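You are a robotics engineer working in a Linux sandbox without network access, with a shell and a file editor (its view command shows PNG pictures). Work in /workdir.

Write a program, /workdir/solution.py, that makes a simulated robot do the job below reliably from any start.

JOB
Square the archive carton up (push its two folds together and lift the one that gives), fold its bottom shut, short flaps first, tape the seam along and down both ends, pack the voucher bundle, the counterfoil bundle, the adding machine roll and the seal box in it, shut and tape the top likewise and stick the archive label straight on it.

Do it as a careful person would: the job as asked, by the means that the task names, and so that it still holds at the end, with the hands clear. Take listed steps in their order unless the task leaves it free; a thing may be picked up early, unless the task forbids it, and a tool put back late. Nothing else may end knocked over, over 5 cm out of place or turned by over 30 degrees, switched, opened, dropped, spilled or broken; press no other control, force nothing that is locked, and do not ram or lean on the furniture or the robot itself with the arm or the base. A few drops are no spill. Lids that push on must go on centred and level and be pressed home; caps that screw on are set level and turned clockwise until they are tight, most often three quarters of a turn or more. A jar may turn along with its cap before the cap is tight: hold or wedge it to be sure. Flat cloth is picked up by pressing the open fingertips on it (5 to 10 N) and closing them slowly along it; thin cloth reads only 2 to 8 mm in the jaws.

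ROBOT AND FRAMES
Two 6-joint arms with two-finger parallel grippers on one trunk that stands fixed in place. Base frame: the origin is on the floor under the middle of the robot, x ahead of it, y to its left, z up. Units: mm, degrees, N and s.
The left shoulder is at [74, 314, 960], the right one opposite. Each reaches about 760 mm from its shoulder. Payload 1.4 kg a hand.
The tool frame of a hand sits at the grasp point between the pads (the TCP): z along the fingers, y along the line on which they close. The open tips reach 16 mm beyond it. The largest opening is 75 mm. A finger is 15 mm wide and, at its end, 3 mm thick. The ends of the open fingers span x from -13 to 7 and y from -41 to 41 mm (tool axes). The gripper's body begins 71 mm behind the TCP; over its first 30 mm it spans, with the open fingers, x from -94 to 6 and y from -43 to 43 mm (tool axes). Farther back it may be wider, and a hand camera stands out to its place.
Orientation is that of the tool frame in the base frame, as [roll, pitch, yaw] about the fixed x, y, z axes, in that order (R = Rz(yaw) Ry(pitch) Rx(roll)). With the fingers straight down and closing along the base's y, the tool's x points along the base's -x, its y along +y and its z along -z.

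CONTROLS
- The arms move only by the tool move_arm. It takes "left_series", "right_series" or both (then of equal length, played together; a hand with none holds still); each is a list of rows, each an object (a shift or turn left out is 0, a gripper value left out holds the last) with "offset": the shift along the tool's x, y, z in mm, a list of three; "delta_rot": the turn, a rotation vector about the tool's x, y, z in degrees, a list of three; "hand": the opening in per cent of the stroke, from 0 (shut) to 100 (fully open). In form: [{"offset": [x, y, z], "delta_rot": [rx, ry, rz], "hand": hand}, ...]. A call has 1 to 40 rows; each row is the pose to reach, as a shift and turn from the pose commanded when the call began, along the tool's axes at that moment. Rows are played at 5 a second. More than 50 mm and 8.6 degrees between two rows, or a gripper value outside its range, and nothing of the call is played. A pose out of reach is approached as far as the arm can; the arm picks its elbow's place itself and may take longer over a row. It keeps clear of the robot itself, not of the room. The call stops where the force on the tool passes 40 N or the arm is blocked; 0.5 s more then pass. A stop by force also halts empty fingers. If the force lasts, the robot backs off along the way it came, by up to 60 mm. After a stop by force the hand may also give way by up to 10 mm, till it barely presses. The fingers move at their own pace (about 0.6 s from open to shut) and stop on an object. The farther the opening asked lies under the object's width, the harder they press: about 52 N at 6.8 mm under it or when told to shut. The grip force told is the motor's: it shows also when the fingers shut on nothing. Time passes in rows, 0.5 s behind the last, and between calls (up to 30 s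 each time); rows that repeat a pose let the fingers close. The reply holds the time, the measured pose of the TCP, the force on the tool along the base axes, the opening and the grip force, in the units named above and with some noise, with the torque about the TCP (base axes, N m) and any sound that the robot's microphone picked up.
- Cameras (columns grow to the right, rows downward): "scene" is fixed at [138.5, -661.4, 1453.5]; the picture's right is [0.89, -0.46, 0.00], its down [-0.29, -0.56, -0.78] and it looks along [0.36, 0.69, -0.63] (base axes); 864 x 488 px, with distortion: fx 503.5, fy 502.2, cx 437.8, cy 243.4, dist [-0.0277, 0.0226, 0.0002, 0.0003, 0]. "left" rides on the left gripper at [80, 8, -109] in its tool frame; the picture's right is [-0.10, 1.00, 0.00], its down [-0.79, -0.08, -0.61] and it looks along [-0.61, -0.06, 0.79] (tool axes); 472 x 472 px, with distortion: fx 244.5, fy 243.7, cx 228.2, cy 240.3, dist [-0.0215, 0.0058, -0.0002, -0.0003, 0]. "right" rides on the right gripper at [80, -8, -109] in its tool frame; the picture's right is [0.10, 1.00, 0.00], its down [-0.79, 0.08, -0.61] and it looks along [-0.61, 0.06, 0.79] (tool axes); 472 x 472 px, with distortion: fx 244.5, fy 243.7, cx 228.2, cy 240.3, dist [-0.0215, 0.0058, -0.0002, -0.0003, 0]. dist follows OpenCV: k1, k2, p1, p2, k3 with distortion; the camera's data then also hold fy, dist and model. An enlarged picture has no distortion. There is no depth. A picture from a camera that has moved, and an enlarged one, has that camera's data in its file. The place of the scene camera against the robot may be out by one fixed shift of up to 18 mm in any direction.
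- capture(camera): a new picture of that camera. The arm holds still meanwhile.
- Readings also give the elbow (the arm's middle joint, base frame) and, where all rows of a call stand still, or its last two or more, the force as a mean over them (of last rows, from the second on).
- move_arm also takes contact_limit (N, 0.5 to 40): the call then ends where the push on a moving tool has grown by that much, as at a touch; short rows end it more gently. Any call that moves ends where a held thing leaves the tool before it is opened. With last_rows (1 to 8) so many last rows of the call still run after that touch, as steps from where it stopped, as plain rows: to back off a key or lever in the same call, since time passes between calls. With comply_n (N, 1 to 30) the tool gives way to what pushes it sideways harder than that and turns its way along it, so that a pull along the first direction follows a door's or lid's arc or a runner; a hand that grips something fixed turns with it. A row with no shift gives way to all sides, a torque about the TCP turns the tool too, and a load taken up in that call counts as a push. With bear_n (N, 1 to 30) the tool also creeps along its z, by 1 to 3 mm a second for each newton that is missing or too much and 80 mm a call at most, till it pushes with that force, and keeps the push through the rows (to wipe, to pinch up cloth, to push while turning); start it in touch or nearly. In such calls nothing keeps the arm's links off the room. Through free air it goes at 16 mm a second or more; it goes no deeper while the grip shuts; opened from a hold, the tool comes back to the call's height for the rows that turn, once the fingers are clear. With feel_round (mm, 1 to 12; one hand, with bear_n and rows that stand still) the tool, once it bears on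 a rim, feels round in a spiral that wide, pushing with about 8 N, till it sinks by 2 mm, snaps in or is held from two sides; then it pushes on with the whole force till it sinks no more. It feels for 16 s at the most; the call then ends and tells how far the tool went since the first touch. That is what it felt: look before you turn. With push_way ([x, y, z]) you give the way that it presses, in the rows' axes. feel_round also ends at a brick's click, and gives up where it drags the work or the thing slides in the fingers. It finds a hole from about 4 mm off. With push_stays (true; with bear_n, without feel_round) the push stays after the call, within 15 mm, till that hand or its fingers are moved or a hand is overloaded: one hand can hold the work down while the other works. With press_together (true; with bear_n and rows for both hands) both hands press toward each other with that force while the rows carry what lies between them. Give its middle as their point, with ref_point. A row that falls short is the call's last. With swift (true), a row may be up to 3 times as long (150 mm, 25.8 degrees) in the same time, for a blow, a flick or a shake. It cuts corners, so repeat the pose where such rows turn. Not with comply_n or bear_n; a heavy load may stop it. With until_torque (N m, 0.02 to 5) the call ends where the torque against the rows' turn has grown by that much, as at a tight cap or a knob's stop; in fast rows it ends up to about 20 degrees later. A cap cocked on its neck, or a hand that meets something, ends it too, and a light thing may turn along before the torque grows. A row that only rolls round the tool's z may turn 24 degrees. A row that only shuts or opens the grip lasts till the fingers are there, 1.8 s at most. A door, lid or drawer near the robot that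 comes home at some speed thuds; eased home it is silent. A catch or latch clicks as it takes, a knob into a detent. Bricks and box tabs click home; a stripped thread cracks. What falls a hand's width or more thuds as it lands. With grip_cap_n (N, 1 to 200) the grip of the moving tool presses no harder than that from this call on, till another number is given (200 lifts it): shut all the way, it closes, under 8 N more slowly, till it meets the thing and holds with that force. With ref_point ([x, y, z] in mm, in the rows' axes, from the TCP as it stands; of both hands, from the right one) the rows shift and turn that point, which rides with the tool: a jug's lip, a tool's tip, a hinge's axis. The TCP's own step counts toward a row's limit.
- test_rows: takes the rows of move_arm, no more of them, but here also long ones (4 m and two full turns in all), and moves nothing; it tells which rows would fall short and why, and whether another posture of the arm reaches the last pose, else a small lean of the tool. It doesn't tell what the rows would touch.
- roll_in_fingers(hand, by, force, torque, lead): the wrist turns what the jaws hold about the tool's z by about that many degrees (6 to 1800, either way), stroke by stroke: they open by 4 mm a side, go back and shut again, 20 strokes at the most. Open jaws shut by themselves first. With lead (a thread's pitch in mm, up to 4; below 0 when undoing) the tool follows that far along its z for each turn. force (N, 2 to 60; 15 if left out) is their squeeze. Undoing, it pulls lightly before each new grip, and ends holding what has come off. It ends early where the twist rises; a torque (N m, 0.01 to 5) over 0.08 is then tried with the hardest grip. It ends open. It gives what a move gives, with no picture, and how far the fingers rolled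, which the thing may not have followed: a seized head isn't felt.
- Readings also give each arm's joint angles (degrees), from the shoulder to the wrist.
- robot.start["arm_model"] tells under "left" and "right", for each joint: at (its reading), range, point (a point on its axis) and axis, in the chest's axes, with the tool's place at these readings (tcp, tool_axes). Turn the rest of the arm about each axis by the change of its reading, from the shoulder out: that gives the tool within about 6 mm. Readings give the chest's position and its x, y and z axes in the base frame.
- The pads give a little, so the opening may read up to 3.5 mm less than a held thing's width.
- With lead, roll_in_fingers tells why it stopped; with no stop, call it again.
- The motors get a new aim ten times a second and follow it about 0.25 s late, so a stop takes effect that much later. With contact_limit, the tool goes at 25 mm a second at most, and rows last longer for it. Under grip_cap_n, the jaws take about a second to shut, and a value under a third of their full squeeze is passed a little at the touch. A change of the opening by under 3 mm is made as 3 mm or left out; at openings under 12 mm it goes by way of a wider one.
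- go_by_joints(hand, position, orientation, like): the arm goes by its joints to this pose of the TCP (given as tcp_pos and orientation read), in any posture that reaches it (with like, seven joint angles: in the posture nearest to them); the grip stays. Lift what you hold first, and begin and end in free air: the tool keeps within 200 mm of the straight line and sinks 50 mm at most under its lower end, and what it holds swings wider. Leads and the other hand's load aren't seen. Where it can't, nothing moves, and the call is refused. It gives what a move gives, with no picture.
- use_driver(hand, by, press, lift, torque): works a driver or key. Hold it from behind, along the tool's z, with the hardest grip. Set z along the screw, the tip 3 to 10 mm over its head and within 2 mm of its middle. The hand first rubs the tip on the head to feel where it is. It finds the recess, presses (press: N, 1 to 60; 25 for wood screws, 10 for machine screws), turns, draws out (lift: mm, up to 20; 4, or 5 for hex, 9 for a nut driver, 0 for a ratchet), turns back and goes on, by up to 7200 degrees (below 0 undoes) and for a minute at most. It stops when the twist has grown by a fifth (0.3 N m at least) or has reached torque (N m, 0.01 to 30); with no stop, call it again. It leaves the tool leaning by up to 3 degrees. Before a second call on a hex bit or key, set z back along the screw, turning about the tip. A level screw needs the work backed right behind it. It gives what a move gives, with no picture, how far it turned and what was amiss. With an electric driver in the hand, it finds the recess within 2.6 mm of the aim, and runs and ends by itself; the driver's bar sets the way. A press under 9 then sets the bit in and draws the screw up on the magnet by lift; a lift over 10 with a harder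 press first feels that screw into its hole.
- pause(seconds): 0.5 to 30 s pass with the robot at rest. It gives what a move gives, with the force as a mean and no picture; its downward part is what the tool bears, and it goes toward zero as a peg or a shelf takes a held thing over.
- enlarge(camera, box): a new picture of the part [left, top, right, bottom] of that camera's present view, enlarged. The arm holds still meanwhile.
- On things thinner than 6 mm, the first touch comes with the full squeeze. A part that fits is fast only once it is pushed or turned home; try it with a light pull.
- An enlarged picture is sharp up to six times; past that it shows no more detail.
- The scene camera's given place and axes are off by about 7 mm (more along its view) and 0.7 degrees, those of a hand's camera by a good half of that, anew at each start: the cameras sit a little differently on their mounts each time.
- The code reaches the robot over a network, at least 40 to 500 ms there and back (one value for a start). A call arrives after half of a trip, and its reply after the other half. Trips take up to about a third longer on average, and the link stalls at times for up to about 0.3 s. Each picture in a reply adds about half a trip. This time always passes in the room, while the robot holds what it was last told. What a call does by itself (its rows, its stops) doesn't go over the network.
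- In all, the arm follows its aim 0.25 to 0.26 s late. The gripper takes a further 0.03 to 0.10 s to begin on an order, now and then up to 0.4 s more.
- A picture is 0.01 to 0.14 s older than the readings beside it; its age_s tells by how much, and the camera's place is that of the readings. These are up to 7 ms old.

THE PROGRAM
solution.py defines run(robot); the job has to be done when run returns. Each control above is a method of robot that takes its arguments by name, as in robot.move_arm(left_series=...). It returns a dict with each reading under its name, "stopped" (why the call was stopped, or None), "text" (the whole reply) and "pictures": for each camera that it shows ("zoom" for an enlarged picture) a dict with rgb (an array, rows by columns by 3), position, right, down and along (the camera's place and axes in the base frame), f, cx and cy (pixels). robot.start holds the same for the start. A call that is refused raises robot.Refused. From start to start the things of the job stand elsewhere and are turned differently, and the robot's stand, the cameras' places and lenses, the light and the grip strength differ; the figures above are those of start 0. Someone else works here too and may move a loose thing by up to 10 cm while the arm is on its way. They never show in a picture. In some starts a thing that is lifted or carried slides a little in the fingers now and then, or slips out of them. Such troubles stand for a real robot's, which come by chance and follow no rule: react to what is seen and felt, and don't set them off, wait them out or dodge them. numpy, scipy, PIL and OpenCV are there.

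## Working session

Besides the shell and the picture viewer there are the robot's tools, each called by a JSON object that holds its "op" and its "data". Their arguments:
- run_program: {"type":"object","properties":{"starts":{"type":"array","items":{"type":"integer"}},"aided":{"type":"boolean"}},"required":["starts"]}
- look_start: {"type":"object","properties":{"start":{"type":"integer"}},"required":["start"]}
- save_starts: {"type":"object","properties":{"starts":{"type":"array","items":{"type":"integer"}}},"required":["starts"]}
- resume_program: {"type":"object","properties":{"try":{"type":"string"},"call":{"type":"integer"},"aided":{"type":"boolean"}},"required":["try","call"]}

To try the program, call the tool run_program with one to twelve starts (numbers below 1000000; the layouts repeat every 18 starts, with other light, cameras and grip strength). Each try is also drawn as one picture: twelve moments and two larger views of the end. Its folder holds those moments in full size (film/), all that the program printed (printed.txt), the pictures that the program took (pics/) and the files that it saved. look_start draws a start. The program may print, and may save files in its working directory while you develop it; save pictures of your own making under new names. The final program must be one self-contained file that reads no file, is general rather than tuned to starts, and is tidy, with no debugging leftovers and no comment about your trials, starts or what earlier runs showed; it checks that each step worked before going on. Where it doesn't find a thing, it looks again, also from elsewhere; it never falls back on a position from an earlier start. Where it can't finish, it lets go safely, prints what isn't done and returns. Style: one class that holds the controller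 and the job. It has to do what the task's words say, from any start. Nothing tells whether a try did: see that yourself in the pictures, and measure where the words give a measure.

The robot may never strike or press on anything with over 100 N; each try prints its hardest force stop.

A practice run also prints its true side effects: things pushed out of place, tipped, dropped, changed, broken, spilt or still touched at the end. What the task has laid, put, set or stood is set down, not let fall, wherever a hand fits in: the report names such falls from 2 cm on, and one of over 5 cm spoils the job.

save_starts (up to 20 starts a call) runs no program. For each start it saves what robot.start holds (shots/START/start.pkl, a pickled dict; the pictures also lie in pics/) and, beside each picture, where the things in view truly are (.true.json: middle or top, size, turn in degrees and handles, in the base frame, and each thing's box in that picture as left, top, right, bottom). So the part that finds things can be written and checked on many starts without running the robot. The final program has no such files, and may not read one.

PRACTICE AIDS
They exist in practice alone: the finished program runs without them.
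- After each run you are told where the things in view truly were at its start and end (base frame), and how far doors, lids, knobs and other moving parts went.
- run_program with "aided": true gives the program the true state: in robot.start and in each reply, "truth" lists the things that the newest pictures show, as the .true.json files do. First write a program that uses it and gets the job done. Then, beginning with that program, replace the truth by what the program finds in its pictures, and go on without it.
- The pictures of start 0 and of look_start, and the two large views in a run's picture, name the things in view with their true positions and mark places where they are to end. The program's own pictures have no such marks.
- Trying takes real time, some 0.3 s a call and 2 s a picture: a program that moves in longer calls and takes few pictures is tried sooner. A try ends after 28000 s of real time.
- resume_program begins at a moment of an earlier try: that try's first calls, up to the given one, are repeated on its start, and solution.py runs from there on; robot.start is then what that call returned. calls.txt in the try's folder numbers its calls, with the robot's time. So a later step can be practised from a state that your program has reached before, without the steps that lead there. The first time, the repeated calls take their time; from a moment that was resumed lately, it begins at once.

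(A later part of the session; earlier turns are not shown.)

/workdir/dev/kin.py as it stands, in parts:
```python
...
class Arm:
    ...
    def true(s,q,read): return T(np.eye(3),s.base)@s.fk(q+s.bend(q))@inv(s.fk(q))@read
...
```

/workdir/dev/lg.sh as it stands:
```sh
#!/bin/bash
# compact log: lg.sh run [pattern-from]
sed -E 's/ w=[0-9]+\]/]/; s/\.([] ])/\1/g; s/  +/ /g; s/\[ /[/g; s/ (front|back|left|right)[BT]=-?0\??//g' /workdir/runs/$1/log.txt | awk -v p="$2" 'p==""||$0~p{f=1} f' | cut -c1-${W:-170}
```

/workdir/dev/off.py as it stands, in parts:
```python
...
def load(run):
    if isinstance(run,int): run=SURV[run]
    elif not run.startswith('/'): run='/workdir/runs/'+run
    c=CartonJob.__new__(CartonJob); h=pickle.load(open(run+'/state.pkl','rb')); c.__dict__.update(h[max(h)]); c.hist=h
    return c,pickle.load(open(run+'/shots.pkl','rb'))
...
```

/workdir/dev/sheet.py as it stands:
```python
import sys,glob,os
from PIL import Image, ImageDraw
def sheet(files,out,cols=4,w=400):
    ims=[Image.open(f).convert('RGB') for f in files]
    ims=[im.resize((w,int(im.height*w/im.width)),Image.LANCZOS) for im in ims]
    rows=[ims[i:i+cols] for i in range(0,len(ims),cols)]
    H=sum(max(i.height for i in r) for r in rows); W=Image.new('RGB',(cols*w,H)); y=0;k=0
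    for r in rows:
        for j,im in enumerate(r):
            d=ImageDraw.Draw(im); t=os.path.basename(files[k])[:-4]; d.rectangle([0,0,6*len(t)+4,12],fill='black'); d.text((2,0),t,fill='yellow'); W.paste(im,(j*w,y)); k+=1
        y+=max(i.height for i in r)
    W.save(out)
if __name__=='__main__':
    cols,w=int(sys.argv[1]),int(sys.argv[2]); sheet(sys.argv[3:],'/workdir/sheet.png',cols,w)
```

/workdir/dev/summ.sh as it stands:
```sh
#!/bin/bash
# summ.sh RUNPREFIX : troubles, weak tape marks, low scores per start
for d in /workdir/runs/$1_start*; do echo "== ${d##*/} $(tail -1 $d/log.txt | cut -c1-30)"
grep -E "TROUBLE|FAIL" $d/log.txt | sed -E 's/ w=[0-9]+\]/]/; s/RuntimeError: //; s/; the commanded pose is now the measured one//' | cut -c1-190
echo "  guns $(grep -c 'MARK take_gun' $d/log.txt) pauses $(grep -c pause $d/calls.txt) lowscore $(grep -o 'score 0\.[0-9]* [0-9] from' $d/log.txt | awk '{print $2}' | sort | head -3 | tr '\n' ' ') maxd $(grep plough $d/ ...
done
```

```bash
cd /workdir; python - <<'E'
import json,glob
t=json.load(open(sorted(glob.glob('shots/16/pics/*scene*.true.json')+glob.glob('shots/16/*scene*.true.json'))[0]))
for x in (t if isinstance(t,list) else t.get('things',t)):
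    if any(k in x['name'] for k in ('seal','voucher','gun','feeder','tape b','roll','counter')): print({k:v for k,v in x.items() if k!='box'})
E
bash dev/summ.sh 099; W=200 bash dev/lg.sh 099_start177 "MARK tape_top" | grep -v "carton \[" | sed -n 1,200p | grep -n -B14 -A28 "passed its limit" | head -70
```

```text
{'name': 'voucher bundle', 'centre': [394.0, 282.0, 776.0], 'size': [112.0, 50.0, 28.0], 'yaw': -99.0, 'tilt': 0, 'foot_top_z': [762.0, 790.0]}
{'name': 'counterfoil bundle', 'centre': [590.0, 251.0, 774.0], 'size': [96.0, 44.0, 24.0], 'yaw': -99.0, 'tilt': 0, 'foot_top_z': [762.0, 786.0]}
{'name': 'adding machine roll', 'centre': [499.0, 310.0, 781.0], 'size': [53.0, 53.0, 38.0], 'yaw': -99.0, 'tilt': 0, 'foot_top_z': [762.0, 800.0]}
{'name': 'seal box', 'centre': [485.0, 223.0, 777.0], 'size': [40.0, 70.0, 30.0], 'yaw': -99.0, 'tilt': 0, 'foot_top_z': [762.0, 792.0]}
{'name': 'label feeder', 'centre': [439.0, -400.0, 799.0], 'size': [120.0, 118.0, 75.0], 'yaw': -90.0, 'tilt': 0, 'foot_top_z': [762.0, 837.0]}
{'name': 'tape board', 'centre': [495.0, -470.0, 764.0], 'size': [330.0, 280.0, 28.0], 'yaw': -90.0, 'tilt': 0, 'foot_top_z': [750.0, 778.0]}
{'name': 'red tape gun', 'centre': [559.0, -472.0, 791.0], 'size': [307.0, 125.0, 58.0], 'yaw': -90.0, 'tilt': 0, 'foot_top_z': [762.0, 820.0], 'handles': [[542.0, -378.0, 791.0]]}
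== 099_start177 [516 t=904 w=1504] MARK END
[236 t=440] TROUBLE the fingers landed on the voucher bundle [('pack_good', 78), ('pack_good', 1389), ('take_good', 1357)]
[468 t=836] TROUBLE stopped in row 1 (right hand): the force on the tool passed its limit at 40 N (the readings are from after the stop) [('take_label', 57), ('take_label', 1541), ('grip', 5
[477 t=846] TROUBLE stopped in row 3 (right hand): the held thing left the tool [('take_label', 57), ('take_label', 1543), ('move', 68)]
  guns 2 pauses 3 lowscore 0.34 0.35 0.37  maxd 66
== 099_start179 [471 t=881 w=1484] MARK END
  guns 2 pauses 3 lowscore 0.35 0.35 0.36  maxd 76
== 099_start180 [472 t=896 w=1498] MARK END
  guns 2 pauses 3 lowscore 0.37 0.37 0.38  maxd 72
== 099_start185 [469 t=923 w=1510] MARK END
  guns 2 pauses 3 lowscore 0.34 0.35 0.36  maxd 69
== 099_start188 [483 t=854 w=1451] MARK END
  guns 2 pauses 3 lowscore 0.35 0.35 0.36  maxd 75
== 099_start189 [256 t=478 w=939] MARK END
[223 t=435] TROUBLE the fingers landed on the voucher bundle [('pack_good', 78), ('pack_good', 1389), ('take_good', 1357)]
[236 t=454] TROUBLE the fingers landed on the voucher bundle [('pack_good', 78), ('pack_good', 1389), ('take_good', 1357)]
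[246 t=466] TROUBLE the fingers landed on the voucher bundle [('pack_good', 78), ('pack_good', 1389), ('take_good', 1357)]
[256 t=478] FAIL Traceback (most recent call last):
  guns 1 pauses 2 lowscore 0.39 0.42 0.43  maxd 63
== 099_start190 [456 t=796 w=1396] MARK END
  guns 2 pauses 3 lowscore 0.35 0.36 0.36  maxd 70
== 099_start191 [471 t=901 w=1502] MARK END
  guns 2 pauses 3 lowscore 0.35 0.36 0.37  maxd 73
== 099_start192 [445 t=905 w=1481] MARK END
  guns 2 pauses 3 lowscore 0.36 0.37 0.38  maxd 72
== 099_start193 [460 t=874 w=1515] MARK END
  guns 2 pauses 4 lowscore 0.34 0.38 0.39  maxd 71
== 099_start194 [485 t=1072 w=1642] MARK END
[229 t=531] TROUBLE the fingers landed on the voucher bundle [('pack_good', 78), ('pack_good', 1389), ('take_good', 1357)]
[239 t=546] TROUBLE the fingers landed on the voucher bundle [('pack_good', 78), ('pack_good', 1389), ('take_good', 1357)]
  guns 2 pauses 5 lowscore 0.35 0.36 0.37  maxd 71
== 099_start195 [484 t=905 w=1516] MARK END
  guns 2 pauses 3 lowscore 0.31 0.33 0.34  maxd 70
93-[455 t=816] twist:1179 l p[468 95 827] lag[3 1 2] F[-4 4 -1] o0 d22 r p[438 -147 830] lag[-2 -4 -1] F[-0 -4 0] o0 d19
94-[456 t=817] twist:1181 l p[470 96 827] lag[1 -1 1] F[-2 1 0] o0 d2 r p[436 -151 829] lag[-0 0 -0] F[1 1 1] o0 d0
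95-[457 t=819] twist:1182 l p[471 127 896] lag[2 -1 3] F[-2 0 -1] o0 d3 r p[433 -179 895] lag[1 -2 4] F[-1 0 -0] o0 d5
96-[458 t=821] travel attempt 2s l p[396 92 939] q[23 3 122 13 62 -25] dq0 r p[394 -149 939] q[14 -1 124 18 56 -44] dq0
97-[461 t=821] score 0.46 0 from guess [5.4 1.2]
98-[461 t=821] FOUND carton 0 [463 -32.2 797.3] -1.2 err [-7 -2.5] -0.2 age 0
99-[461 t=821] TAPE [73.7 78.3 81.4 81.9 84.2 82.6 36.6 87.7]
100-[461 t=821] MARK stick_label
101-[462 t=829] travel hover 8s l p[333 375 954] q[-15 9 101 65 90 -0] dq1 r p[341 -286 877] q[-9 -22 166 -11 83 76] dq0
102-[464 t=829] score 0.67 0 from guess [1.1 0.5]
103-[464 t=829] FOUND label 0 [433 -288.9 840 ] -0.4 err [-10 3.1] 0.6 age 0
104-[465 t=831] travel hover 2s
105-[466 t=833] take_label:1538 r p[373 -286 841] lag[2 -2 -2] F[-3 -2 2] o22 d4
106-[467 t=835] take_label:1540 r p[381 -287 860] lag[4 -1 8] F[0 1 -0] o22 d9
107:[468 t=836] STOP move_arm stopped in row 1 (right hand): the force on the tool passed its limit at 40 N (the readings are from after the stop); the commanded pose is now the measured one
108-[468 t=836] l p [333.2 374.9 954.2] lag [0 0 0] 0.0 F [0.3 0 -0.5] op 0.0
109-[468 t=836] r p [383.6 -287.4 869.5] lag [0 0 0] 0.0 F [-2.4 -0.3 4.3] op 0.1
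110:[468 t=836] TROUBLE RuntimeError: stopped in row 1 (right hand): the force on the tool passed its limit at 40 N (the readings are from after the stop); the commanded pose is now the measured one [('ta
111-[470 t=838] travel hover 2s r p[343 -287 875] q[-10 -20 165 -12 83 76] dq0
112-[472 t=838] score 0.66 0 from guess [0.8 0.5]
113-[472 t=838] FOUND label 0 [433.8 -288.5 840 ] 0.1 err [-9.2 3.5] 0.1 age 0
114-[473 t=840] travel hover 2s
115-[474 t=842] take_label:1538 r p[378 -288 840] lag[2 -0 -1] F[-1 -1 2] o22 d2
116-[475 t=844] take_label:1540 r p[390 -288 865] lag[1 -1 3] F[-2 0 -1] o22 d3
117-[477 t=846] STOP move_arm stopped in row 3 (right hand): the held thing left the tool; the commanded pose is now the measured one
118-[477 t=846] l p [332.8 374.8 954.2] lag [0 0 0] 0.0 F [0.5 0.7 0 ] op 0.0
119-[477 t=846] r p [391.2 -289.3 882 ] lag [0 0 0] 0.0 F [-0.2 -0.3 -0.9] op 0.0
120-[477 t=846] take_label:1543 r p[391 -289 882] lag[0 0 0] F[-0 -0 -1] o0 d0
121-[477 t=846] TROUBLE RuntimeError: stopped in row 3 (right hand): the held thing left the tool; the commanded pose is now the measured one [('take_label', 57), ('take_label', 1543), ('move', 68)]
122-[479 t=848] travel hover 2s r p[338 -288 877] q[-11 -22 166 -11 82 75] dq0
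123-[481 t=848] score 0.66 0 from guess [13.7 2.4]
124-[481 t=848] FOUND label 0 [447.3 -290.7 840 ] -2.3 err [-9.7 4.3] 0.7 age 0
125-[482 t=850] travel hover 2s r p[349 -287 875] q[-8 -19 165 -13 85 78] dq1
126-[484 t=850] score 0.65 0 from guess [0 0]
127-[484 t=850] FOUND label 0 [447.3 -290.7 840 ] -2.3 err [-9.7 4.3] 0.7 age 0
128-[485 t=852] travel hover 2s
129-[486 t=854] take_label:1538 r p[388 -288 842] lag[-0 -1 -4] F[0 -1 0] o22 d4
130-[487 t=856] take_label:1540 r p[393 -290 860] lag[5 1 7] F[1 -0 -0] o22 d6
131-[489 t=860] take_label:1543 r p[400 -290 963] lag[1 1 5] F[0 0 -1] o0 d3
132-[491 t=865] travel take_label 4s l p[451 58 998] q[25 13 96 27 63 -24] dq0 r p[501 -72 959] q[10 47 63 48 31 15] dq0
133-[492 t=865] HELD [-5.3 -10.4 63 ] [0.8 -17.4 98.5]
134-[493 t=866] stick_label:1569 r p[493 -69 946] lag[-0 -1 2] F[2 0 0] o0 d3
135-[494 t=867] stick_label:1569 r p[492 -69 937] lag[1 -0 -0] F[4 -1 -0] o0 d2
136-[495 t=871] stick_label:1569 r p[491 -91 868] lag[1 -3 -5] F[-0 2 1] o0 d4
137-[496 t=872] stick_label:1570 r p[492 -91 869] lag[1 -3 -3] F[0 0 1] o0 d3
138-[497 t=874] travel stick_label 2s l p[501 19 889] q[29 49 56 54 68 -46] dq0
```

```bash
cd /workdir; ls runs/098_start179/pics | grep png | tail -32 | tr '\n' ' '; grep -n . runs/098_start179/calls.txt | sed -n '415,445p' | cut -d: -f2 | tr '\n' ';'
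```

```text
432_zoom.png 462_left.png 463_right.png 464_zoom.png 473_left.png 474_right.png 475_zoom.png 477_right.png 478_zoom.png 480_right.png 487_right.png 491_right.png 493_right.png 494_zoom.png 496_right.png 497_zoom.png 500_right.png 501_zoom.png 503_right.png 505_right.png 506_zoom.png 508_right.png 509_zoom.png 511_right.png 512_zoom.png 514_right.png 516_right.png 517_zoom.png 519_right.png 520_zoom.png 522_right.png 523_zoom.png 415 771.2 s move_arm;416 773.9 s move_arm;417 774.1 s capture;418 774.4 s capture;419 774.7 s enlarge;420 782.6 s move_arm;421 784.3 s move_arm;422 785.6 s move_arm;423 789.0 s move_arm;424 790.2 s move_arm;425 791.5 s move_arm;426 794.3 s move_arm;427 794.5 s capture;428 794.7 s capture;429 795.0 s enlarge;430 801.6 s move_arm;431 801.8 s capture;432 802.1 s enlarge;433 804.2 s move_arm;434 804.4 s capture;435 806.0 s move_arm;436 807.1 s move_arm;437 808.2 s move_arm;438 809.5 s move_arm;439 810.6 s move_arm;440 811.7 s move_arm;441 811.8 s capture;442 815.5 s move_arm;443 817.4 s move_arm;444 818.3 s go_by_joints;445 818.5 s capture;
```

```bash
cd /workdir; P=runs/098_start179/pics; python dev/sheet.py 4 400 $P/480_right.png $P/487_right.png $P/491_right.png $P/493_right.png $P/494_zoom.png $P/496_right.png $P/500_right.png $P/503_right.png; sed -n '436,460p' runs/098_start179/calls.txt | tr '\n' ';'
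```

```text
436 807.1 s move_arm;437 808.2 s move_arm;438 809.5 s move_arm;439 810.6 s move_arm;440 811.7 s move_arm;441 811.8 s capture;442 815.5 s move_arm;443 817.4 s move_arm;444 818.3 s go_by_joints;445 818.5 s capture;446 822.4 s move_arm;447 822.5 s capture;448 822.8 s enlarge;449 825.4 s move_arm;450 825.6 s capture;451 825.9 s enlarge;452 828.4 s move_arm;453 828.6 s capture;454 828.9 s enlarge;455 832.4 s move_arm;456 832.6 s capture;457 836.5 s move_arm;458 836.7 s capture;459 837.0 s enlarge;460 839.5 s move_arm;
```

View /workdir/sheet.png

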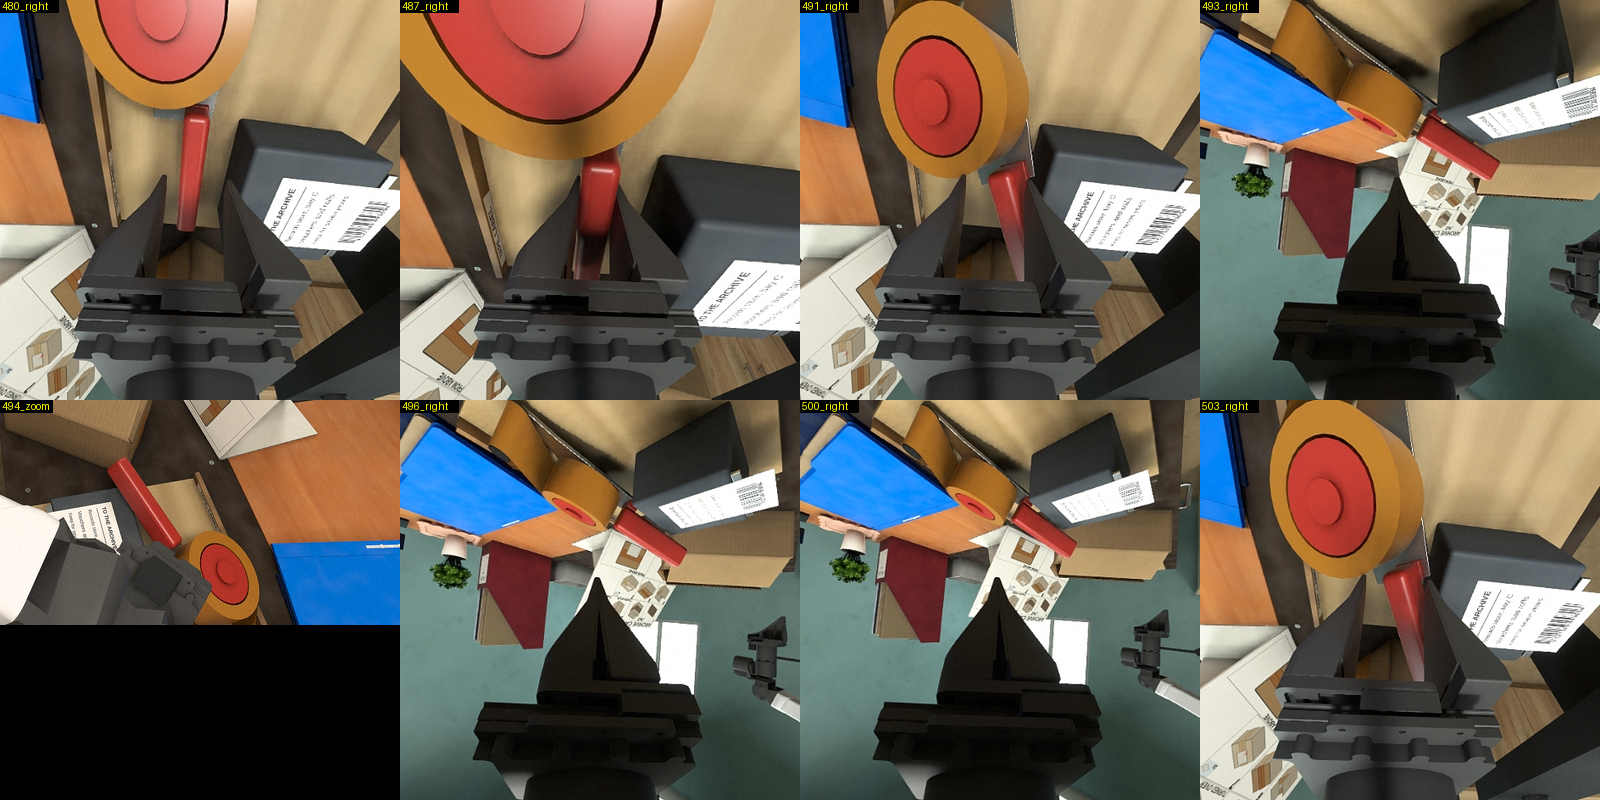

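```bash
cd /workdir; sed -n '375,455p' runs/098_start180/calls.txt | awk '{printf "%s %s %s(%.1f); ",$1,$2,substr($4,1,4),$2-p; p=$2}'; echo; ls runs/098_start180/pics | grep png | tail -28 | tr '\n' ' '; ls runs/098_start180/film
```

```text
375 715.8 capt(715.8); 376 716.2 enla(0.4); 377 718.3 move(2.1); 378 719.5 move(1.2); 379 720.6 move(1.1); 380 722.0 move(1.4); 381 723.1 move(1.1); 382 724.8 move(1.7); 383 725.0 capt(0.2); 384 728.4 move(3.4); 385 733.0 move(4.6); 386 735.8 move(2.8); 387 737.3 move(1.5); 388 738.9 move(1.6); 389 739.1 capt(0.2); 390 742.3 move(3.2); 391 743.6 move(1.3); 392 745.0 move(1.4); 393 746.3 move(1.3); 394 747.7 move(1.4); 395 749.1 move(1.4); 396 750.4 move(1.3); 397 751.8 move(1.4); 398 753.3 move(1.5); 399 755.1 move(1.8); 400 756.5 move(1.4); 401 757.9 move(1.4); 402 759.4 move(1.5); 403 761.0 move(1.6); 404 762.5 move(1.5); 405 765.3 move(2.8); 406 766.6 move(1.3); 407 768.0 move(1.4); 408 769.9 move(1.9); 409 771.9 move(2.0); 410 774.3 move(2.4); 411 776.6 move(2.3); 412 779.1 move(2.5); 413 780.4 move(1.3); 414 781.8 move(1.4); 415 783.1 move(1.3); 416 784.7 move(1.6); 417 786.0 move(1.3); 418 787.4 move(1.4); 419 788.7 move(1.3); 420 790.1 move(1.4); 421 791.4 move(1.3); 422 792.9 move(1.5); 423 794.2 move(1.3); 424 795.6 move(1.4); 425 798.1 move(2.5); 426 799.5 move(1.4); 427 801.4 move(1.9); 428 802.8 move(1.4); 429 804.7 move(1.9); 430 811.1 move(6.4); 431 812.1 go_b(1.0); 432 813.0 go_b(0.9); 433 815.0 move(2.0); 434 816.1 move(1.1); 435 817.5 move(1.4); 436 818.8 move(1.3); 437 820.0 move(1.2); 438 821.1 move(1.1); 439 825.1 move(4.0); 440 825.4 capt(0.3); 441 825.7 capt(0.3); 442 826.1 enla(0.4); 443 831.5 move(5.4); 444 831.7 capt(0.2); 445 832.1 capt(0.4); 446 832.5 enla(0.4); 447 839.0 move(6.5); 448 839.2 capt(0.2); 449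 839.5 capt(0.3); 450 839.9 enla(0.4); 451 845.3 move(5.4); 452 845.6 capt(0.3); 453 845.9 capt(0.3); 454 846.3 enla(0.4); 455 854.2 move(7.9); 
351_zoom.png 362_right.png 363_zoom.png 371_left.png 372_right.png 373_zoom.png 404_left.png 405_right.png 406_zoom.png 414_left.png 415_right.png 416_zoom.png 418_right.png 419_zoom.png 427_right.png 433_right.png 486_left.png 487_right.png 488_zoom.png 490_left.png 491_right.png 492_zoom.png 494_left.png 495_right.png 496_zoom.png 499_left.png 500_right.png 501_zoom.png 00_0s.png
01_31s.png
02_85s.png
03_126s.png
04_168s.png
05_218s.png
06_272s.png
07_337s.png
08_420s.png
09_582s.png
10_719s.png
11_854s.png
```

```bash
cd /workdir; W=150 bash dev/lg.sh 099_start180 "MARK tape_top" | grep -v "carton \[" | sed -n '14,100p' | cut -c1-130
```

```text
[365 t=703] FOUND gun 0 [555.9 -447.1 791 ] -91.2 err [6.9 -7.1] -1.2 age 0
[366 t=706] travel hover 3s
[367 t=707] grasp:1301 r p[539 -395 843] lag[-1 -0 -3] F[-1 0 0] o42 d3
[368 t=708] grasp:1304 r p[538 -393 827] lag[-0 -2 -0] F[-2 1 1] o42 d3
[369 t=709] grasp:1304 r p[538 -396 796] lag[-0 1 -1] F[-2 0 -1] o42 d4
[370 t=710] grasp:1304 r p[537 -393 793] lag[1 -2 2] F[-4 0 0] o42 d3
[372 t=712] SLIDE roller [-1.1 0.4 6.7] turn -2.0 score 0.43
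[373 t=715] take_gun:1420 r p[527 -394 921] lag[1 -1 4] F[2 0 -4] o22 d28
[374 t=720] travel lay_tape 4s r p[633 -149 1011] q[1 41 86 -35 32 8] dq1
[375 t=723] travel lay_tape 3s l p[387 7 932] q[43 19 98 35 96 11] dq0
[376 t=724] lay_tape:1444 l p[389 11 892] lag[-4 -4 -3] F[-1 2 3] o60 d18
[377 t=726] lay_tape:1445 l p[386 8 865] lag[-1 -2 -5] F[-2 3 19] o59 d78
[378 t=726] SLIDE roller [-2.3 0.8 -3.4] turn 1.0 score 0.40
[379 t=729] lay_tape:1449 r p[614 -136 979] lag[-1 1 5] F[0 -0 -5] o22 d37 R [-2 -139 -50]
[380 t=730] lay_tape:1450 r p[606 -131 982] lag[-0 -0 1] F[2 1 -4] o22 d37 R [1 -132 -47]
[381 t=732] lay_tape:1451 r p[598 -125 983] lag[-1 -0 -0] F[2 -1 -4] o22 d30 R [1 -123 -46]
[382 t=733] move_arm ['heard: rip']
[382 t=733] lay_tape:1452 r p[595 -124 984] lag[2 -1 -0] F[6 -3 -4] o22 d36 R [1 -119 -45]
[383 t=734] move_arm ['heard: rip']
[383 t=734] lay_tape:1454 r p[594 -124 995] lag[1 -0 2] F[6 -2 -5] o22 d37 R [1 -119 -34]
[384 t=736] move_arm ['heard: rip']
[384 t=736] lay_tape:1454 r p[594 -125 1009] lag[0 0 1] F[5 -3 -5] o22 d38 R [-2 -120 -20]
[385 t=737] lay_tape:1454 r p[594 -124 1022] lag[0 0 1] F[4 -3 -6] o22 d38 R [-1 -119 -7]
[386 t=739] lay_tape:1455 r p[595 -127 1030] lag[-0 3 -5] F[3 -0 -4] o22 d32 R [-2 -121 0]
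[387 t=740] lay_tape:1456 r p[586 -120 1045] lag[-1 1 6] F[5 -1 -4] o22 d37 R [-3 -119 13]
[388 t=742] lay_tape:1457 r p[557 -102 1052] lag[1 -0 2] F[4 0 -4] o22 d39 R [-1 -100 17]
[389 t=743] lay_tape:1458 r p[556 -103 1047] lag[2 1 1] F[2 -1 -2] o22 d29 R [-3 -100 12]
[390 t=744] move_arm ['heard: rip']
[390 t=744] lay_tape:1459 r p[556 -102 1045] lag[0 1 3] F[-1 -2 2] o22 d9 R [-2 -100 10]
[391 t=746] move_arm ['heard: rip']
[391 t=746] lay_tape:1461 r p[529 -84 1046] lag[0 -1 1] F[-1 -1 1] o22 d16 R [2 -70 11]
[392 t=748] move_arm ['heard: rip']
[392 t=748] lay_tape:1461 r p[505 -67 1046] lag[-1 -2 2] F[1 0 3] o22 d16 R [2 -39 11]
[393 t=749] move_arm ['heard: rip']
[393 t=749] lay_tape:1461 r p[477 -55 1047] lag[1 0 0] F[1 0 2] o22 d18 R [-0 -9 12]
[394 t=752] lay_tape:1463 l p[440 52 880] lag[-0 1 -1] F[-0 -0 -0] o0 d1
[395 t=754] lay_tape:1464 l p[441 53 860] lag[-1 -1 -5] F[-1 0 3] o0 d14
[396 t=755] lay_tape:1465 l p[441 54 858] lag[-1 -2 -3] F[0 2 16] o0 d71
[397 t=757] move_arm ['heard: rip']
[397 t=757] lay_tape:1467 r p[448 -39 1049] lag[-5 5 0] F[3 1 2] o22 d16 R [-2 9 12]
[398 t=759] move_arm ['heard: rip']
[398 t=759] lay_tape:1467 r p[405 -9 1051] lag[-2 -0 -1] F[1 -1 2] o22 d21 R [1 50 13]
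[399 t=761] move_arm ['heard: rip']
[399 t=761] lay_tape:1467 r p[349 23 1049] lag[2 -1 -1] F[2 1 3] o22 d25 R [2 80 14]
[400 t=764] move_arm ['heard: rip']
[400 t=764] lay_tape:1467 r p[302 52 1038] lag[-0 -0 -3] F[2 1 3] o22 d27 R [1 93 15]
[401 t=766] lay_tape:1467 r p[258 79 1013] lag[0 -1 -3] F[0 -1 5] o22 d23 R [4 99 15]
[402 t=767] move_arm ['heard: rip']
[402 t=767] lay_tape:1467 r p[252 82 1012] lag[1 -1 -2] F[0 -0 2] o22 d22 R [1 104 15]
[403 t=768] lay_tape:1467 r p[251 83 1012] lag[-1 1 -2] F[-0 -1 2] o22 d22 R [0 106 15]
[404 t=770] lay_tape:1468 r p[246 85 1013] lag[2 -0 -3] F[0 0 -2] o22 d25 R [1 110 17]
[405 t=772] lay_tape:1470 r p[238 92 1009] lag[-3 -0 -19] F[1 -2 1] o22 d11 R [8 118 15]
[406 t=773] lay_tape:1470 r p[228 97 997] lag[2 -2 -8] F[-1 -2 -2] o22 d21 R [4 133 0]
[407 t=774] lay_tape:1470 r p[224 98 988] lag[1 0 1] F[-0 0 -3] o22 d30 R [-1 136 -8]
[408 t=776] lay_tape:1472 r p[229 96 988] lag[4 -3 -1] F[-3 2 -4] o22 d32 R [2 131 -8]
[409 t=777] move_arm ['heard: rip']
[409 t=777] lay_tape:1474 r p[232 94 988] lag[2 -1 -2] F[-5 3 -4] o22 d42 R [1 127 -8]
[410 t=778] move_arm ['heard: rip']
[410 t=778] lay_tape:1474 r p[229 95 973] lag[-0 1 -3] F[-5 2 -3] o22 d39 R [2 128 -21]
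[411 t=780] move_arm ['heard: rip']
[411 t=780] lay_tape:1474 r p[222 99 952] lag[0 0 -0] F[-4 1 -4] o22 d37 R [1 128 -36]
[412 t=781] move_arm ['heard: snap, rip']
[412 t=781] lay_tape:1474 r p[221 100 940] lag[2 -1 1] F[-5 3 -2] o22 d38 R [-0 128 -47]
[413 t=783] move_arm ['heard: snap']
[413 t=783] lay_tape:1475 r p[253 82 968] lag[2 -3 1] F[-3 3 -5] o22 d36 R [3 131 -47]
[414 t=784] lay_tape:1476 r p[272 71 980] lag[2 -3 -1] F[-2 0 -2] o22 d36 R [2 135 -46]
[415 t=786] lay_tape:1477 r p[253 80 989] lag[-1 2 6] F[-0 0 -4] o22 d40 R [-5 154 -36]
[416 t=790] lay_tape:1478 r p[257 78 1098] lag[0 1 3] F[-1 0 -6] o22 d45 R [-2 163 68]
[417 t=791] lay_tape:1479 l p[438 92 919] lag[2 1 5] F[0 0 -1] o0 d5
[418 t=797] travel put_back 6s l p[360 381 957] q[-15 10 100 65 90 0] dq0 r p[522 -397 924] q[-6 24 93 41 88 -96] dq1
[419 t=799] put_back:1317 r p[535 -397 816] lag[2 -0 -1] F[1 -0 -3] o22 d19
[420 t=800] put_back:1320 r p[537 -396 808] lag[-0 -1 -1] F[-2 -0 -4] o22 d19
[421 t=802] put_back:1320 r p[537 -397 795] lag[-0 0 -1] F[1 0 -4] o22 d19
[422 t=803] put_back:1322 r p[536 -396 792] lag[1 -1 3] F[-1 -0 0] o22 d3
[424 t=805] put_back:1327 r p[538 -397 864] lag[-1 1 6] F[2 -0 -0] o42 d4
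[425 t=808] travel attempt 3s l p[348 153 1027] q[15 -14 117 43 57 -34] dq0 r p[350 -213 1030] q[2 -13 112 54 50 -51] dq1
[428 t=808] score 0.52 0 from guess [6 0.7]
[428 t=808] FOUND carton 0 [440.5 -26.3 797.3] 58.3 err [11.6 -3.2] -0.7 age 0
[428 t=808] TAPE [87.9 87.1 84.9 81.9 77.6 72.1 nan 89.3]
[429 t=817] travel approach 8s l p[319 58 890] q[45 8 120 34 109 66] dq1 r p[553 -118 891] q[16 58 39 69 67 -40] dq1
[430 t=819] twist:1177 l p[336 48 829] lag[1 -0 0] F[-1 1 2] o0 d1 r p[534 -108 824] lag[1 2 5] F[3 0 -1] o0 d5
[431 t=820] twist:1178 l p[337 48 830] lag[-1 -0 -1] F[-3 2 -3] o0 d31 r p[530 -106 826] lag[5 -1 3] F[4 -3 1] o0 d22
[432 t=824] twist:1179 l p[449 98 827] lag[4 -2 2] F[-1 3 -3] o0 d24 r p[420 -150 829] lag[-3 -1 -0] F[2 -2 0] o0 d21
[433 t=825] twist:1181 l p[451 99 827] lag[2 -4 2] F[0 1 0] o0 d4 r p[417 -153 828] lag[0 2 1] F[1 -0 0] o0 d3
[434 t=826] twist:1182 l p[452 123 896] lag[3 2 3] F[-0 0 -0] o0 d5 r p[416 -184 899] lag[-0 3 0] F[0 -0 -1] o0 d3
[435 t=829] travel attempt 3s l p[378 90 939] q[25 0 126 16 63 -26] dq0 r p[376 -149 940] q[14 -3 126 23 57 -38] dq0
[438 t=829] score 0.46 0 from guess [3.7 1 ]
```

```bash
cd /workdir; P=runs/098_start180/pics; python dev/sheet.py 3 520 $P/414_left.png $P/415_right.png $P/416_zoom.png $P/433_right.png $P/488_zoom.png $P/486_left.png
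```

```text
(no output)
```

View /workdir/sheet.png

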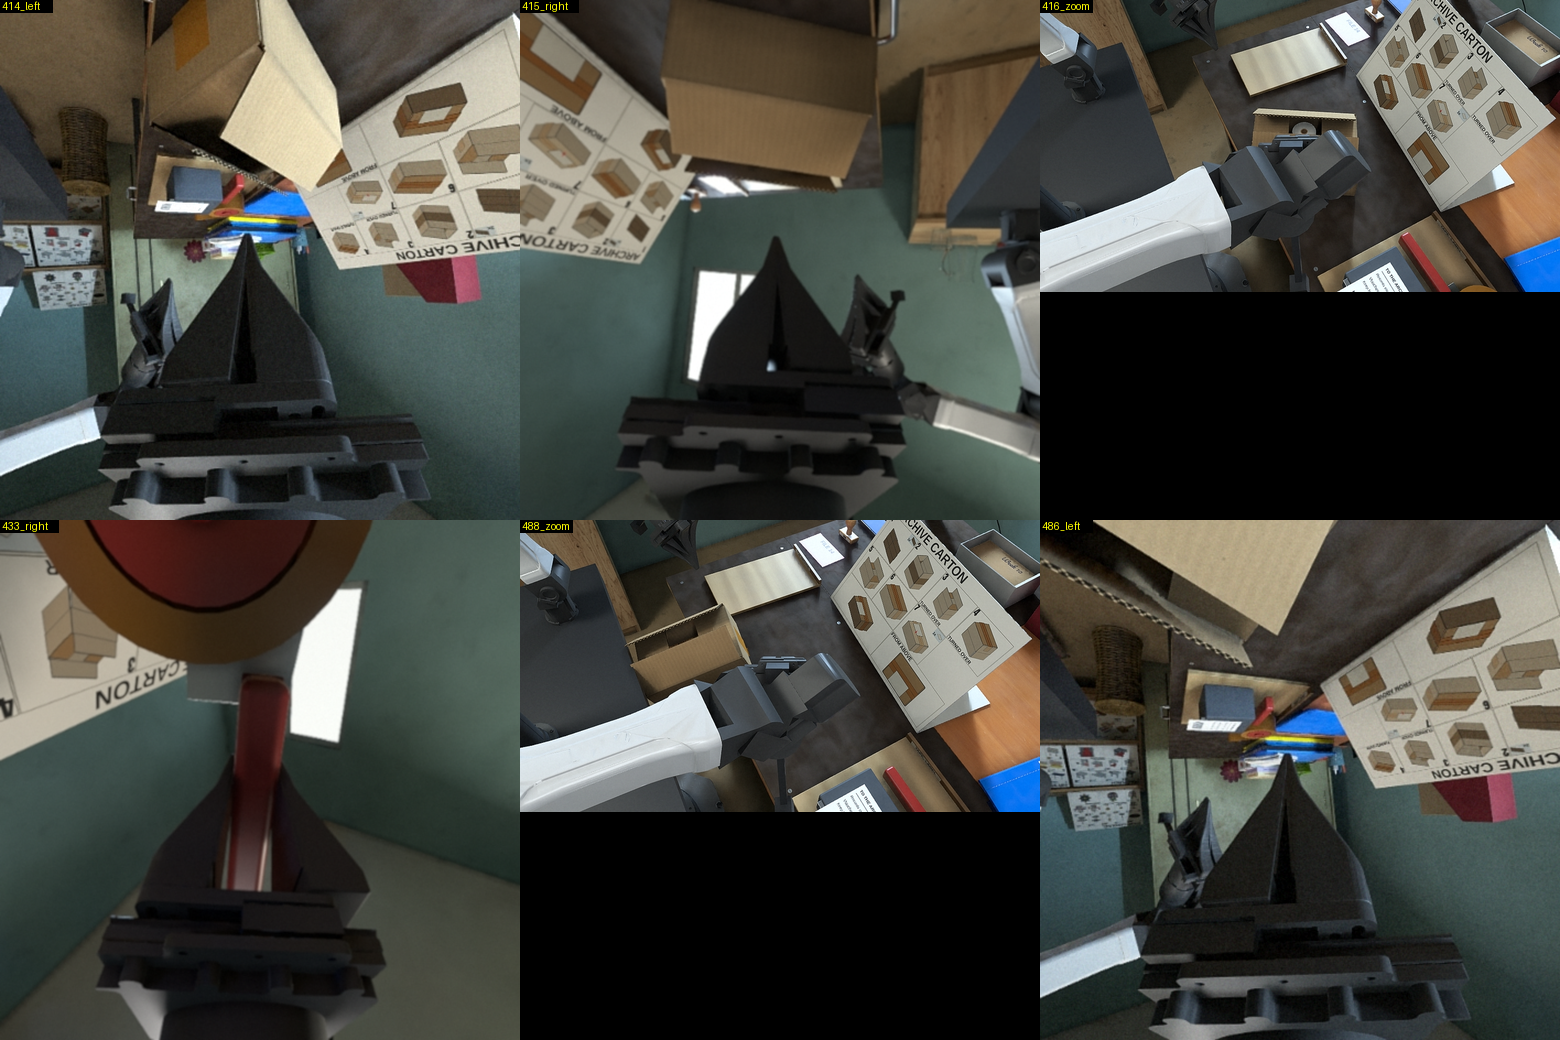

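```bash
cd /workdir; cat > dev/tp.sh <<'E'
#!/bin/bash
# tp.sh RUN N : compact view of the N-th tape pass
awk -v n=$2 '/MARK take_gun/{k++} k==n' runs/$1/log.txt | sed -E 's/ w=[0-9]+\]/]/; s/ t=[0-9]+//; s/\.([] ])/\1/g; s/  +/ /g; s/\[ /[/g' | awk '/heard/{s=$0; sub(/.*heard: /,"",s); gsub(/[]\047]/,"",s); next} /lay_tape:/{sub(/lay_tape:/,""); gsub(/ o22/,""); sub(/ r p\[[^]]*\]/," r"); print $0, s; s=""; next} /SLIDE|TAPE|TROUBLE|FOUND carton|STOP/{print substr($0,1,120)} /TAPE/{exit}'
E
chmod +x dev/tp.sh; paste -d'|' <(dev/tp.sh 097_start175 1 | cut -c1-78 | awk '{printf "%-78s\n",$0}') <(dev/tp.sh 097_start174 1 | cut -c1-78)
```

```text
[132] SLIDE roller [-2.6 1.5 6.6] turn -2.0 score 0.47                        |[130] SLIDE roller [2.6 1.5 17.1] turn -5.0 score 0.41
[136] 1444 l p[377 8 964] lag[0 -2 -1] F[1 -2 5] o60 d16                      |[134] 1444 l p[377 4 964] lag[2 -1 -1] F[0 0 4] o60 d15 
[137] 1445 l p[376 9 934] lag[2 -3 -1] F[-2 2 17] o60 d78                     |[135] 1445 l p[375 4 937] lag[4 -1 -3] F[-3 -0 18] o59 d78 
[138] SLIDE roller [-2.1 -0.4 -6.7] turn 2.0 score 0.42                       |[136] SLIDE roller [-4.1 -0.4 -13.5] turn 4.0 score 0.35
[139] 1449 r lag[-1 -0 4] F[3 1 -3] d37 R [-0 -139 -49]                       |[137] 1449 r lag[-1 0 6] F[-1 0 -3] d38 R [0 -138 -51] 
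[140] 1450 r lag[-0 -1 1] F[2 -0 -4] d37 R [-0 -132 -47]                      |[138] 1450 r lag[-0 0 2] F[1 0 -4] d38 R [-1 -132 -48] 
[141] 1451 r lag[1 0 1] F[-1 -0 -5] d32 R [-0 -121 -47]                       |[139] 1451 r lag[-1 2 -2] F[4 -1 -4] d31 R [-1 -125 -45] 
[142] 1452 r lag[2 -1 1] F[3 -4 -4] d38 R [0 -118 -45] rip                    |[140] 1452 r lag[0 0 -1] F[3 -4 -5] d40 R [-0 -122 -44] 
[143] 1454 r lag[-3 1 7] F[4 -3 -5] d46 R [-0 -118 -38] rip                   |[141] 1454 r lag[-0 0 5] F[5 -3 -5] d43 R [-1 -121 -37] rip
[144] 1454 r lag[-0 -0 1] F[8 -3 -4] d46 R [-0 -118 -20] rip                  |[142] 1454 r lag[-0 -0 1] F[4 -3 -6] d44 R [0 -121 -20] rip
[145] 1454 r lag[1 -1 -1] F[6 -2 -3] d45 R [0 -118 -5]                        |[143] 1454 r lag[-0 -0 1] F[6 -3 -5] d45 R [0 -122 -7] rip
[146] 1455 r lag[1 1 -6] F[-2 -0 -5] d36 R [-1 -120 2]                        |[144] 1455 r lag[-2 -0 -1] F[2 0 -6] d39 R [1 -126 -4] 
[147] 1456 r lag[-1 2 10] F[-2 -2 -6] d42 R [-5 -117 9]                       |[145] 1456 r lag[-1 1 6] F[0 -0 -4] d36 R [-1 -121 13] 
[148] 1457 r lag[0 -1 0] F[1 -1 -4] d41 R [0 -99 19]                          |[146] 1457 r lag[1 0 0] F[2 1 -3] d36 R [-2 -103 19] 
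[149] 1458 r lag[1 -0 1] F[0 0 -3] d30 R [-0 -100 12]                         |[147] 1458 r lag[-1 -0 -6] F[0 -0 -2] d20 R [3 -109 18] rip
[150] 1459 r lag[0 1 4] F[-2 0 1] d7 R [-2 -99 9] rip                         |[148] 1459 r lag[-1 1 -5] F[4 1 3] d17 R [2 -109 16] 
[151] 1461 r lag[2 -3 3] F[1 -0 2] d12 R [2 -63 10] rip                       |[149] 1461 r lag[1 -1 -5] F[0 0 3] d22 R [3 -73 17] rip
[152] 1461 r lag[-1 1 3] F[2 -0 3] d13 R [-2 -38 10] rip                      |[150] 1461 r lag[-0 -0 -6] F[3 -1 4] d24 R [2 -44 18] rip
[153] 1461 r lag[-0 1 2] F[2 -0 2] d14 R [-2 -7 11] rip                       |[151] 1461 r lag[-0 -0 -6] F[3 -1 4] d24 R [4 -15 18] rip
[154] 1463 l p[428 53 955] lag[1 1 -2] F[-2 0 -1] o0 d2                       |[152] 1463 l p[432 50 954] lag[1 0 -1] F[-1 0 -1] o0 d1 rip
[155] 1464 l p[429 54 932] lag[0 1 -3] F[2 1 2] o0 d13                        |[153] 1464 l p[432 49 934] lag[0 2 -5] F[1 0 4] o0 d15 
[156] 1465 l p[429 55 928] lag[-0 -0 1] F[-2 -0 14] o0 d71                    |[154] 1465 l p[432 50 931] lag[-0 1 -2] F[2 -1 17] o0 d74 
[157] 1467 r lag[-7 5 1] F[1 -0 1] d13 R [-1 6 11]                            |[155] 1467 r lag[-6 4 -7] F[3 1 3] d22 R [3 3 18] rip
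[158] 1467 r lag[-0 2 2] F[3 1 2] d15 R [-3 51 10]                            |[156] 1467 r lag[-0 -1 -6] F[2 -0 3] d26 R [4 47 19] rip
[159] 1467 r lag[0 0 2] F[2 -0 3] d20 R [-2 81 11]                            |[157] 1467 r lag[0 -0 -6] F[3 1 2] d31 R [3 76 19] 
[160] 1467 r lag[1 1 1] F[1 -0 1] d22 R [-3 95 10]                            |[158] 1467 r lag[-0 0 -6] F[0 -0 3] d33 R [4 88 18] 
[161] 1467 r lag[2 0 1] F[1 0 1] d19 R [0 102 11]                             |[159] 1467 r lag[1 -0 -6] F[1 -0 3] d29 R [3 98 17] 
[162] 1467 r lag[0 0 1] F[0 -1 2] d18 R [-0 105 11]                           |[160] 1467 r lag[0 0 -4] F[1 -0 2] d27 R [2 100 17] 
[163] 1467 r lag[-0 -0 1] F[1 -1 1] d18 R [-0 109 12] snap                    |[161] 1467 r lag[-1 0 -4] F[-1 -1 3] d27 R [1 103 18] 
[164] 1468 r lag[1 -2 0] F[0 -1 -5] d34 R [1 111 13]                          |[162] 1468 r lag[-0 -1 -6] F[-1 -2 -2] d21 R [3 106 20] 
[165] 1470 r lag[-1 -2 -19] F[1 0 -2] d18 R [8 123 14]                        |[163] 1470 r lag[-1 -2 -24] F[-0 0 -1] d6 R [12 118 20] 
[166] 1470 r lag[-2 -1 -19] F[0 -1 -2] d18 R [8 127 14]                       |[164] 1470 r lag[-1 -1 -22] F[1 -1 1] d8 R [11 122 19] snap, rip
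[167] 1470 r lag[-1 -1 -18] F[1 -1 -1] d19 R [8 133 13]                       |[165] 1470 r lag[3 -3 -2] F[0 1 -5] d27 R [4 139 -7] 
[168] 1470 r lag[2 -3 -12] F[1 -2 -2] d24 R [8 147 4]                         |[166] 1472 r lag[8 -6 1] F[-4 2 -4] d37 R [6 135 -12] 
[169] 1472 r lag[-6 -0 -21] F[-0 1 -3] d18 R [8 118 14]                       |[167] 1474 r lag[-0 -0 0] F[-4 3 -3] d44 R [0 124 -11] 
[170] 1474 r lag[-24 18 -6] F[0 2 -1] d12 R [-20 79 12]                       |[168] 1474 r lag[-0 0 -4] F[-4 2 -4] d40 R [2 125 -19] rip
[171] 1474 r lag[-28 19 -15] F[0 0 3] d6 R [-18 73 12]                        |[169] 1474 r lag[-1 -0 -2] F[-4 3 -2] d37 R [1 125 -34] rip
[172] 1474 r lag[-30 20 -24] F[0 1 5] d32 R [-18 70 13]                       |[170] 1474 r lag[0 -0 -1] F[-4 1 -3] d36 R [0 125 -46] 
[173] 1474 r lag[-31 20 -31] F[-2 0 10] d62 R [-16 69 9]                      |[171] 1475 r lag[3 -1 6] F[-2 2 -5] d41 R [-2 127 -51] snap
[174] 1475 r lag[-32 20 -39] F[-1 -1 10] o23 d93 R [3 71 6]                   |[172] 1476 r lag[2 -2 -3] F[-2 0 -2] d38 R [3 131 -44] 
[175] STOP move_arm stopped in row 4 (right hand): the arm was blocked; the co|[173] 1477 r lag[1 1 8] F[-1 -0 -4] d44 R [-5 153 -38] 
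[175] 1476 r lag[0 0 0] F[-0 -1 0] d0 R [33 101 15]                           |[174] 1478 r lag[1 -0 -0] F[-0 -1 -5] d43 R [-1 163 70] 
[175] TROUBLE RuntimeError: stopped in row 4 (right hand): the arm was blocked|[175] 1479 l p[433 90 996] lag[-0 1 2] F[2 -1 2] o0 d2 
[192] FOUND carton 0 [428.6 -6.6 871.3] 53.1 err [-1.1 1.7] 0.1 age 0         |[186] FOUND carton 0 [443.3 -21.1 871.3] 64.7 err [4 -2.4] 0.7 age 0
[192] TAPE [84.9 84.7 83.4 1.3 75.4 72.4 nan 1.8]                             |[186] TAPE [103.1 103.6 76.4 71.5 7.6 73.8 nan 97 ]
```

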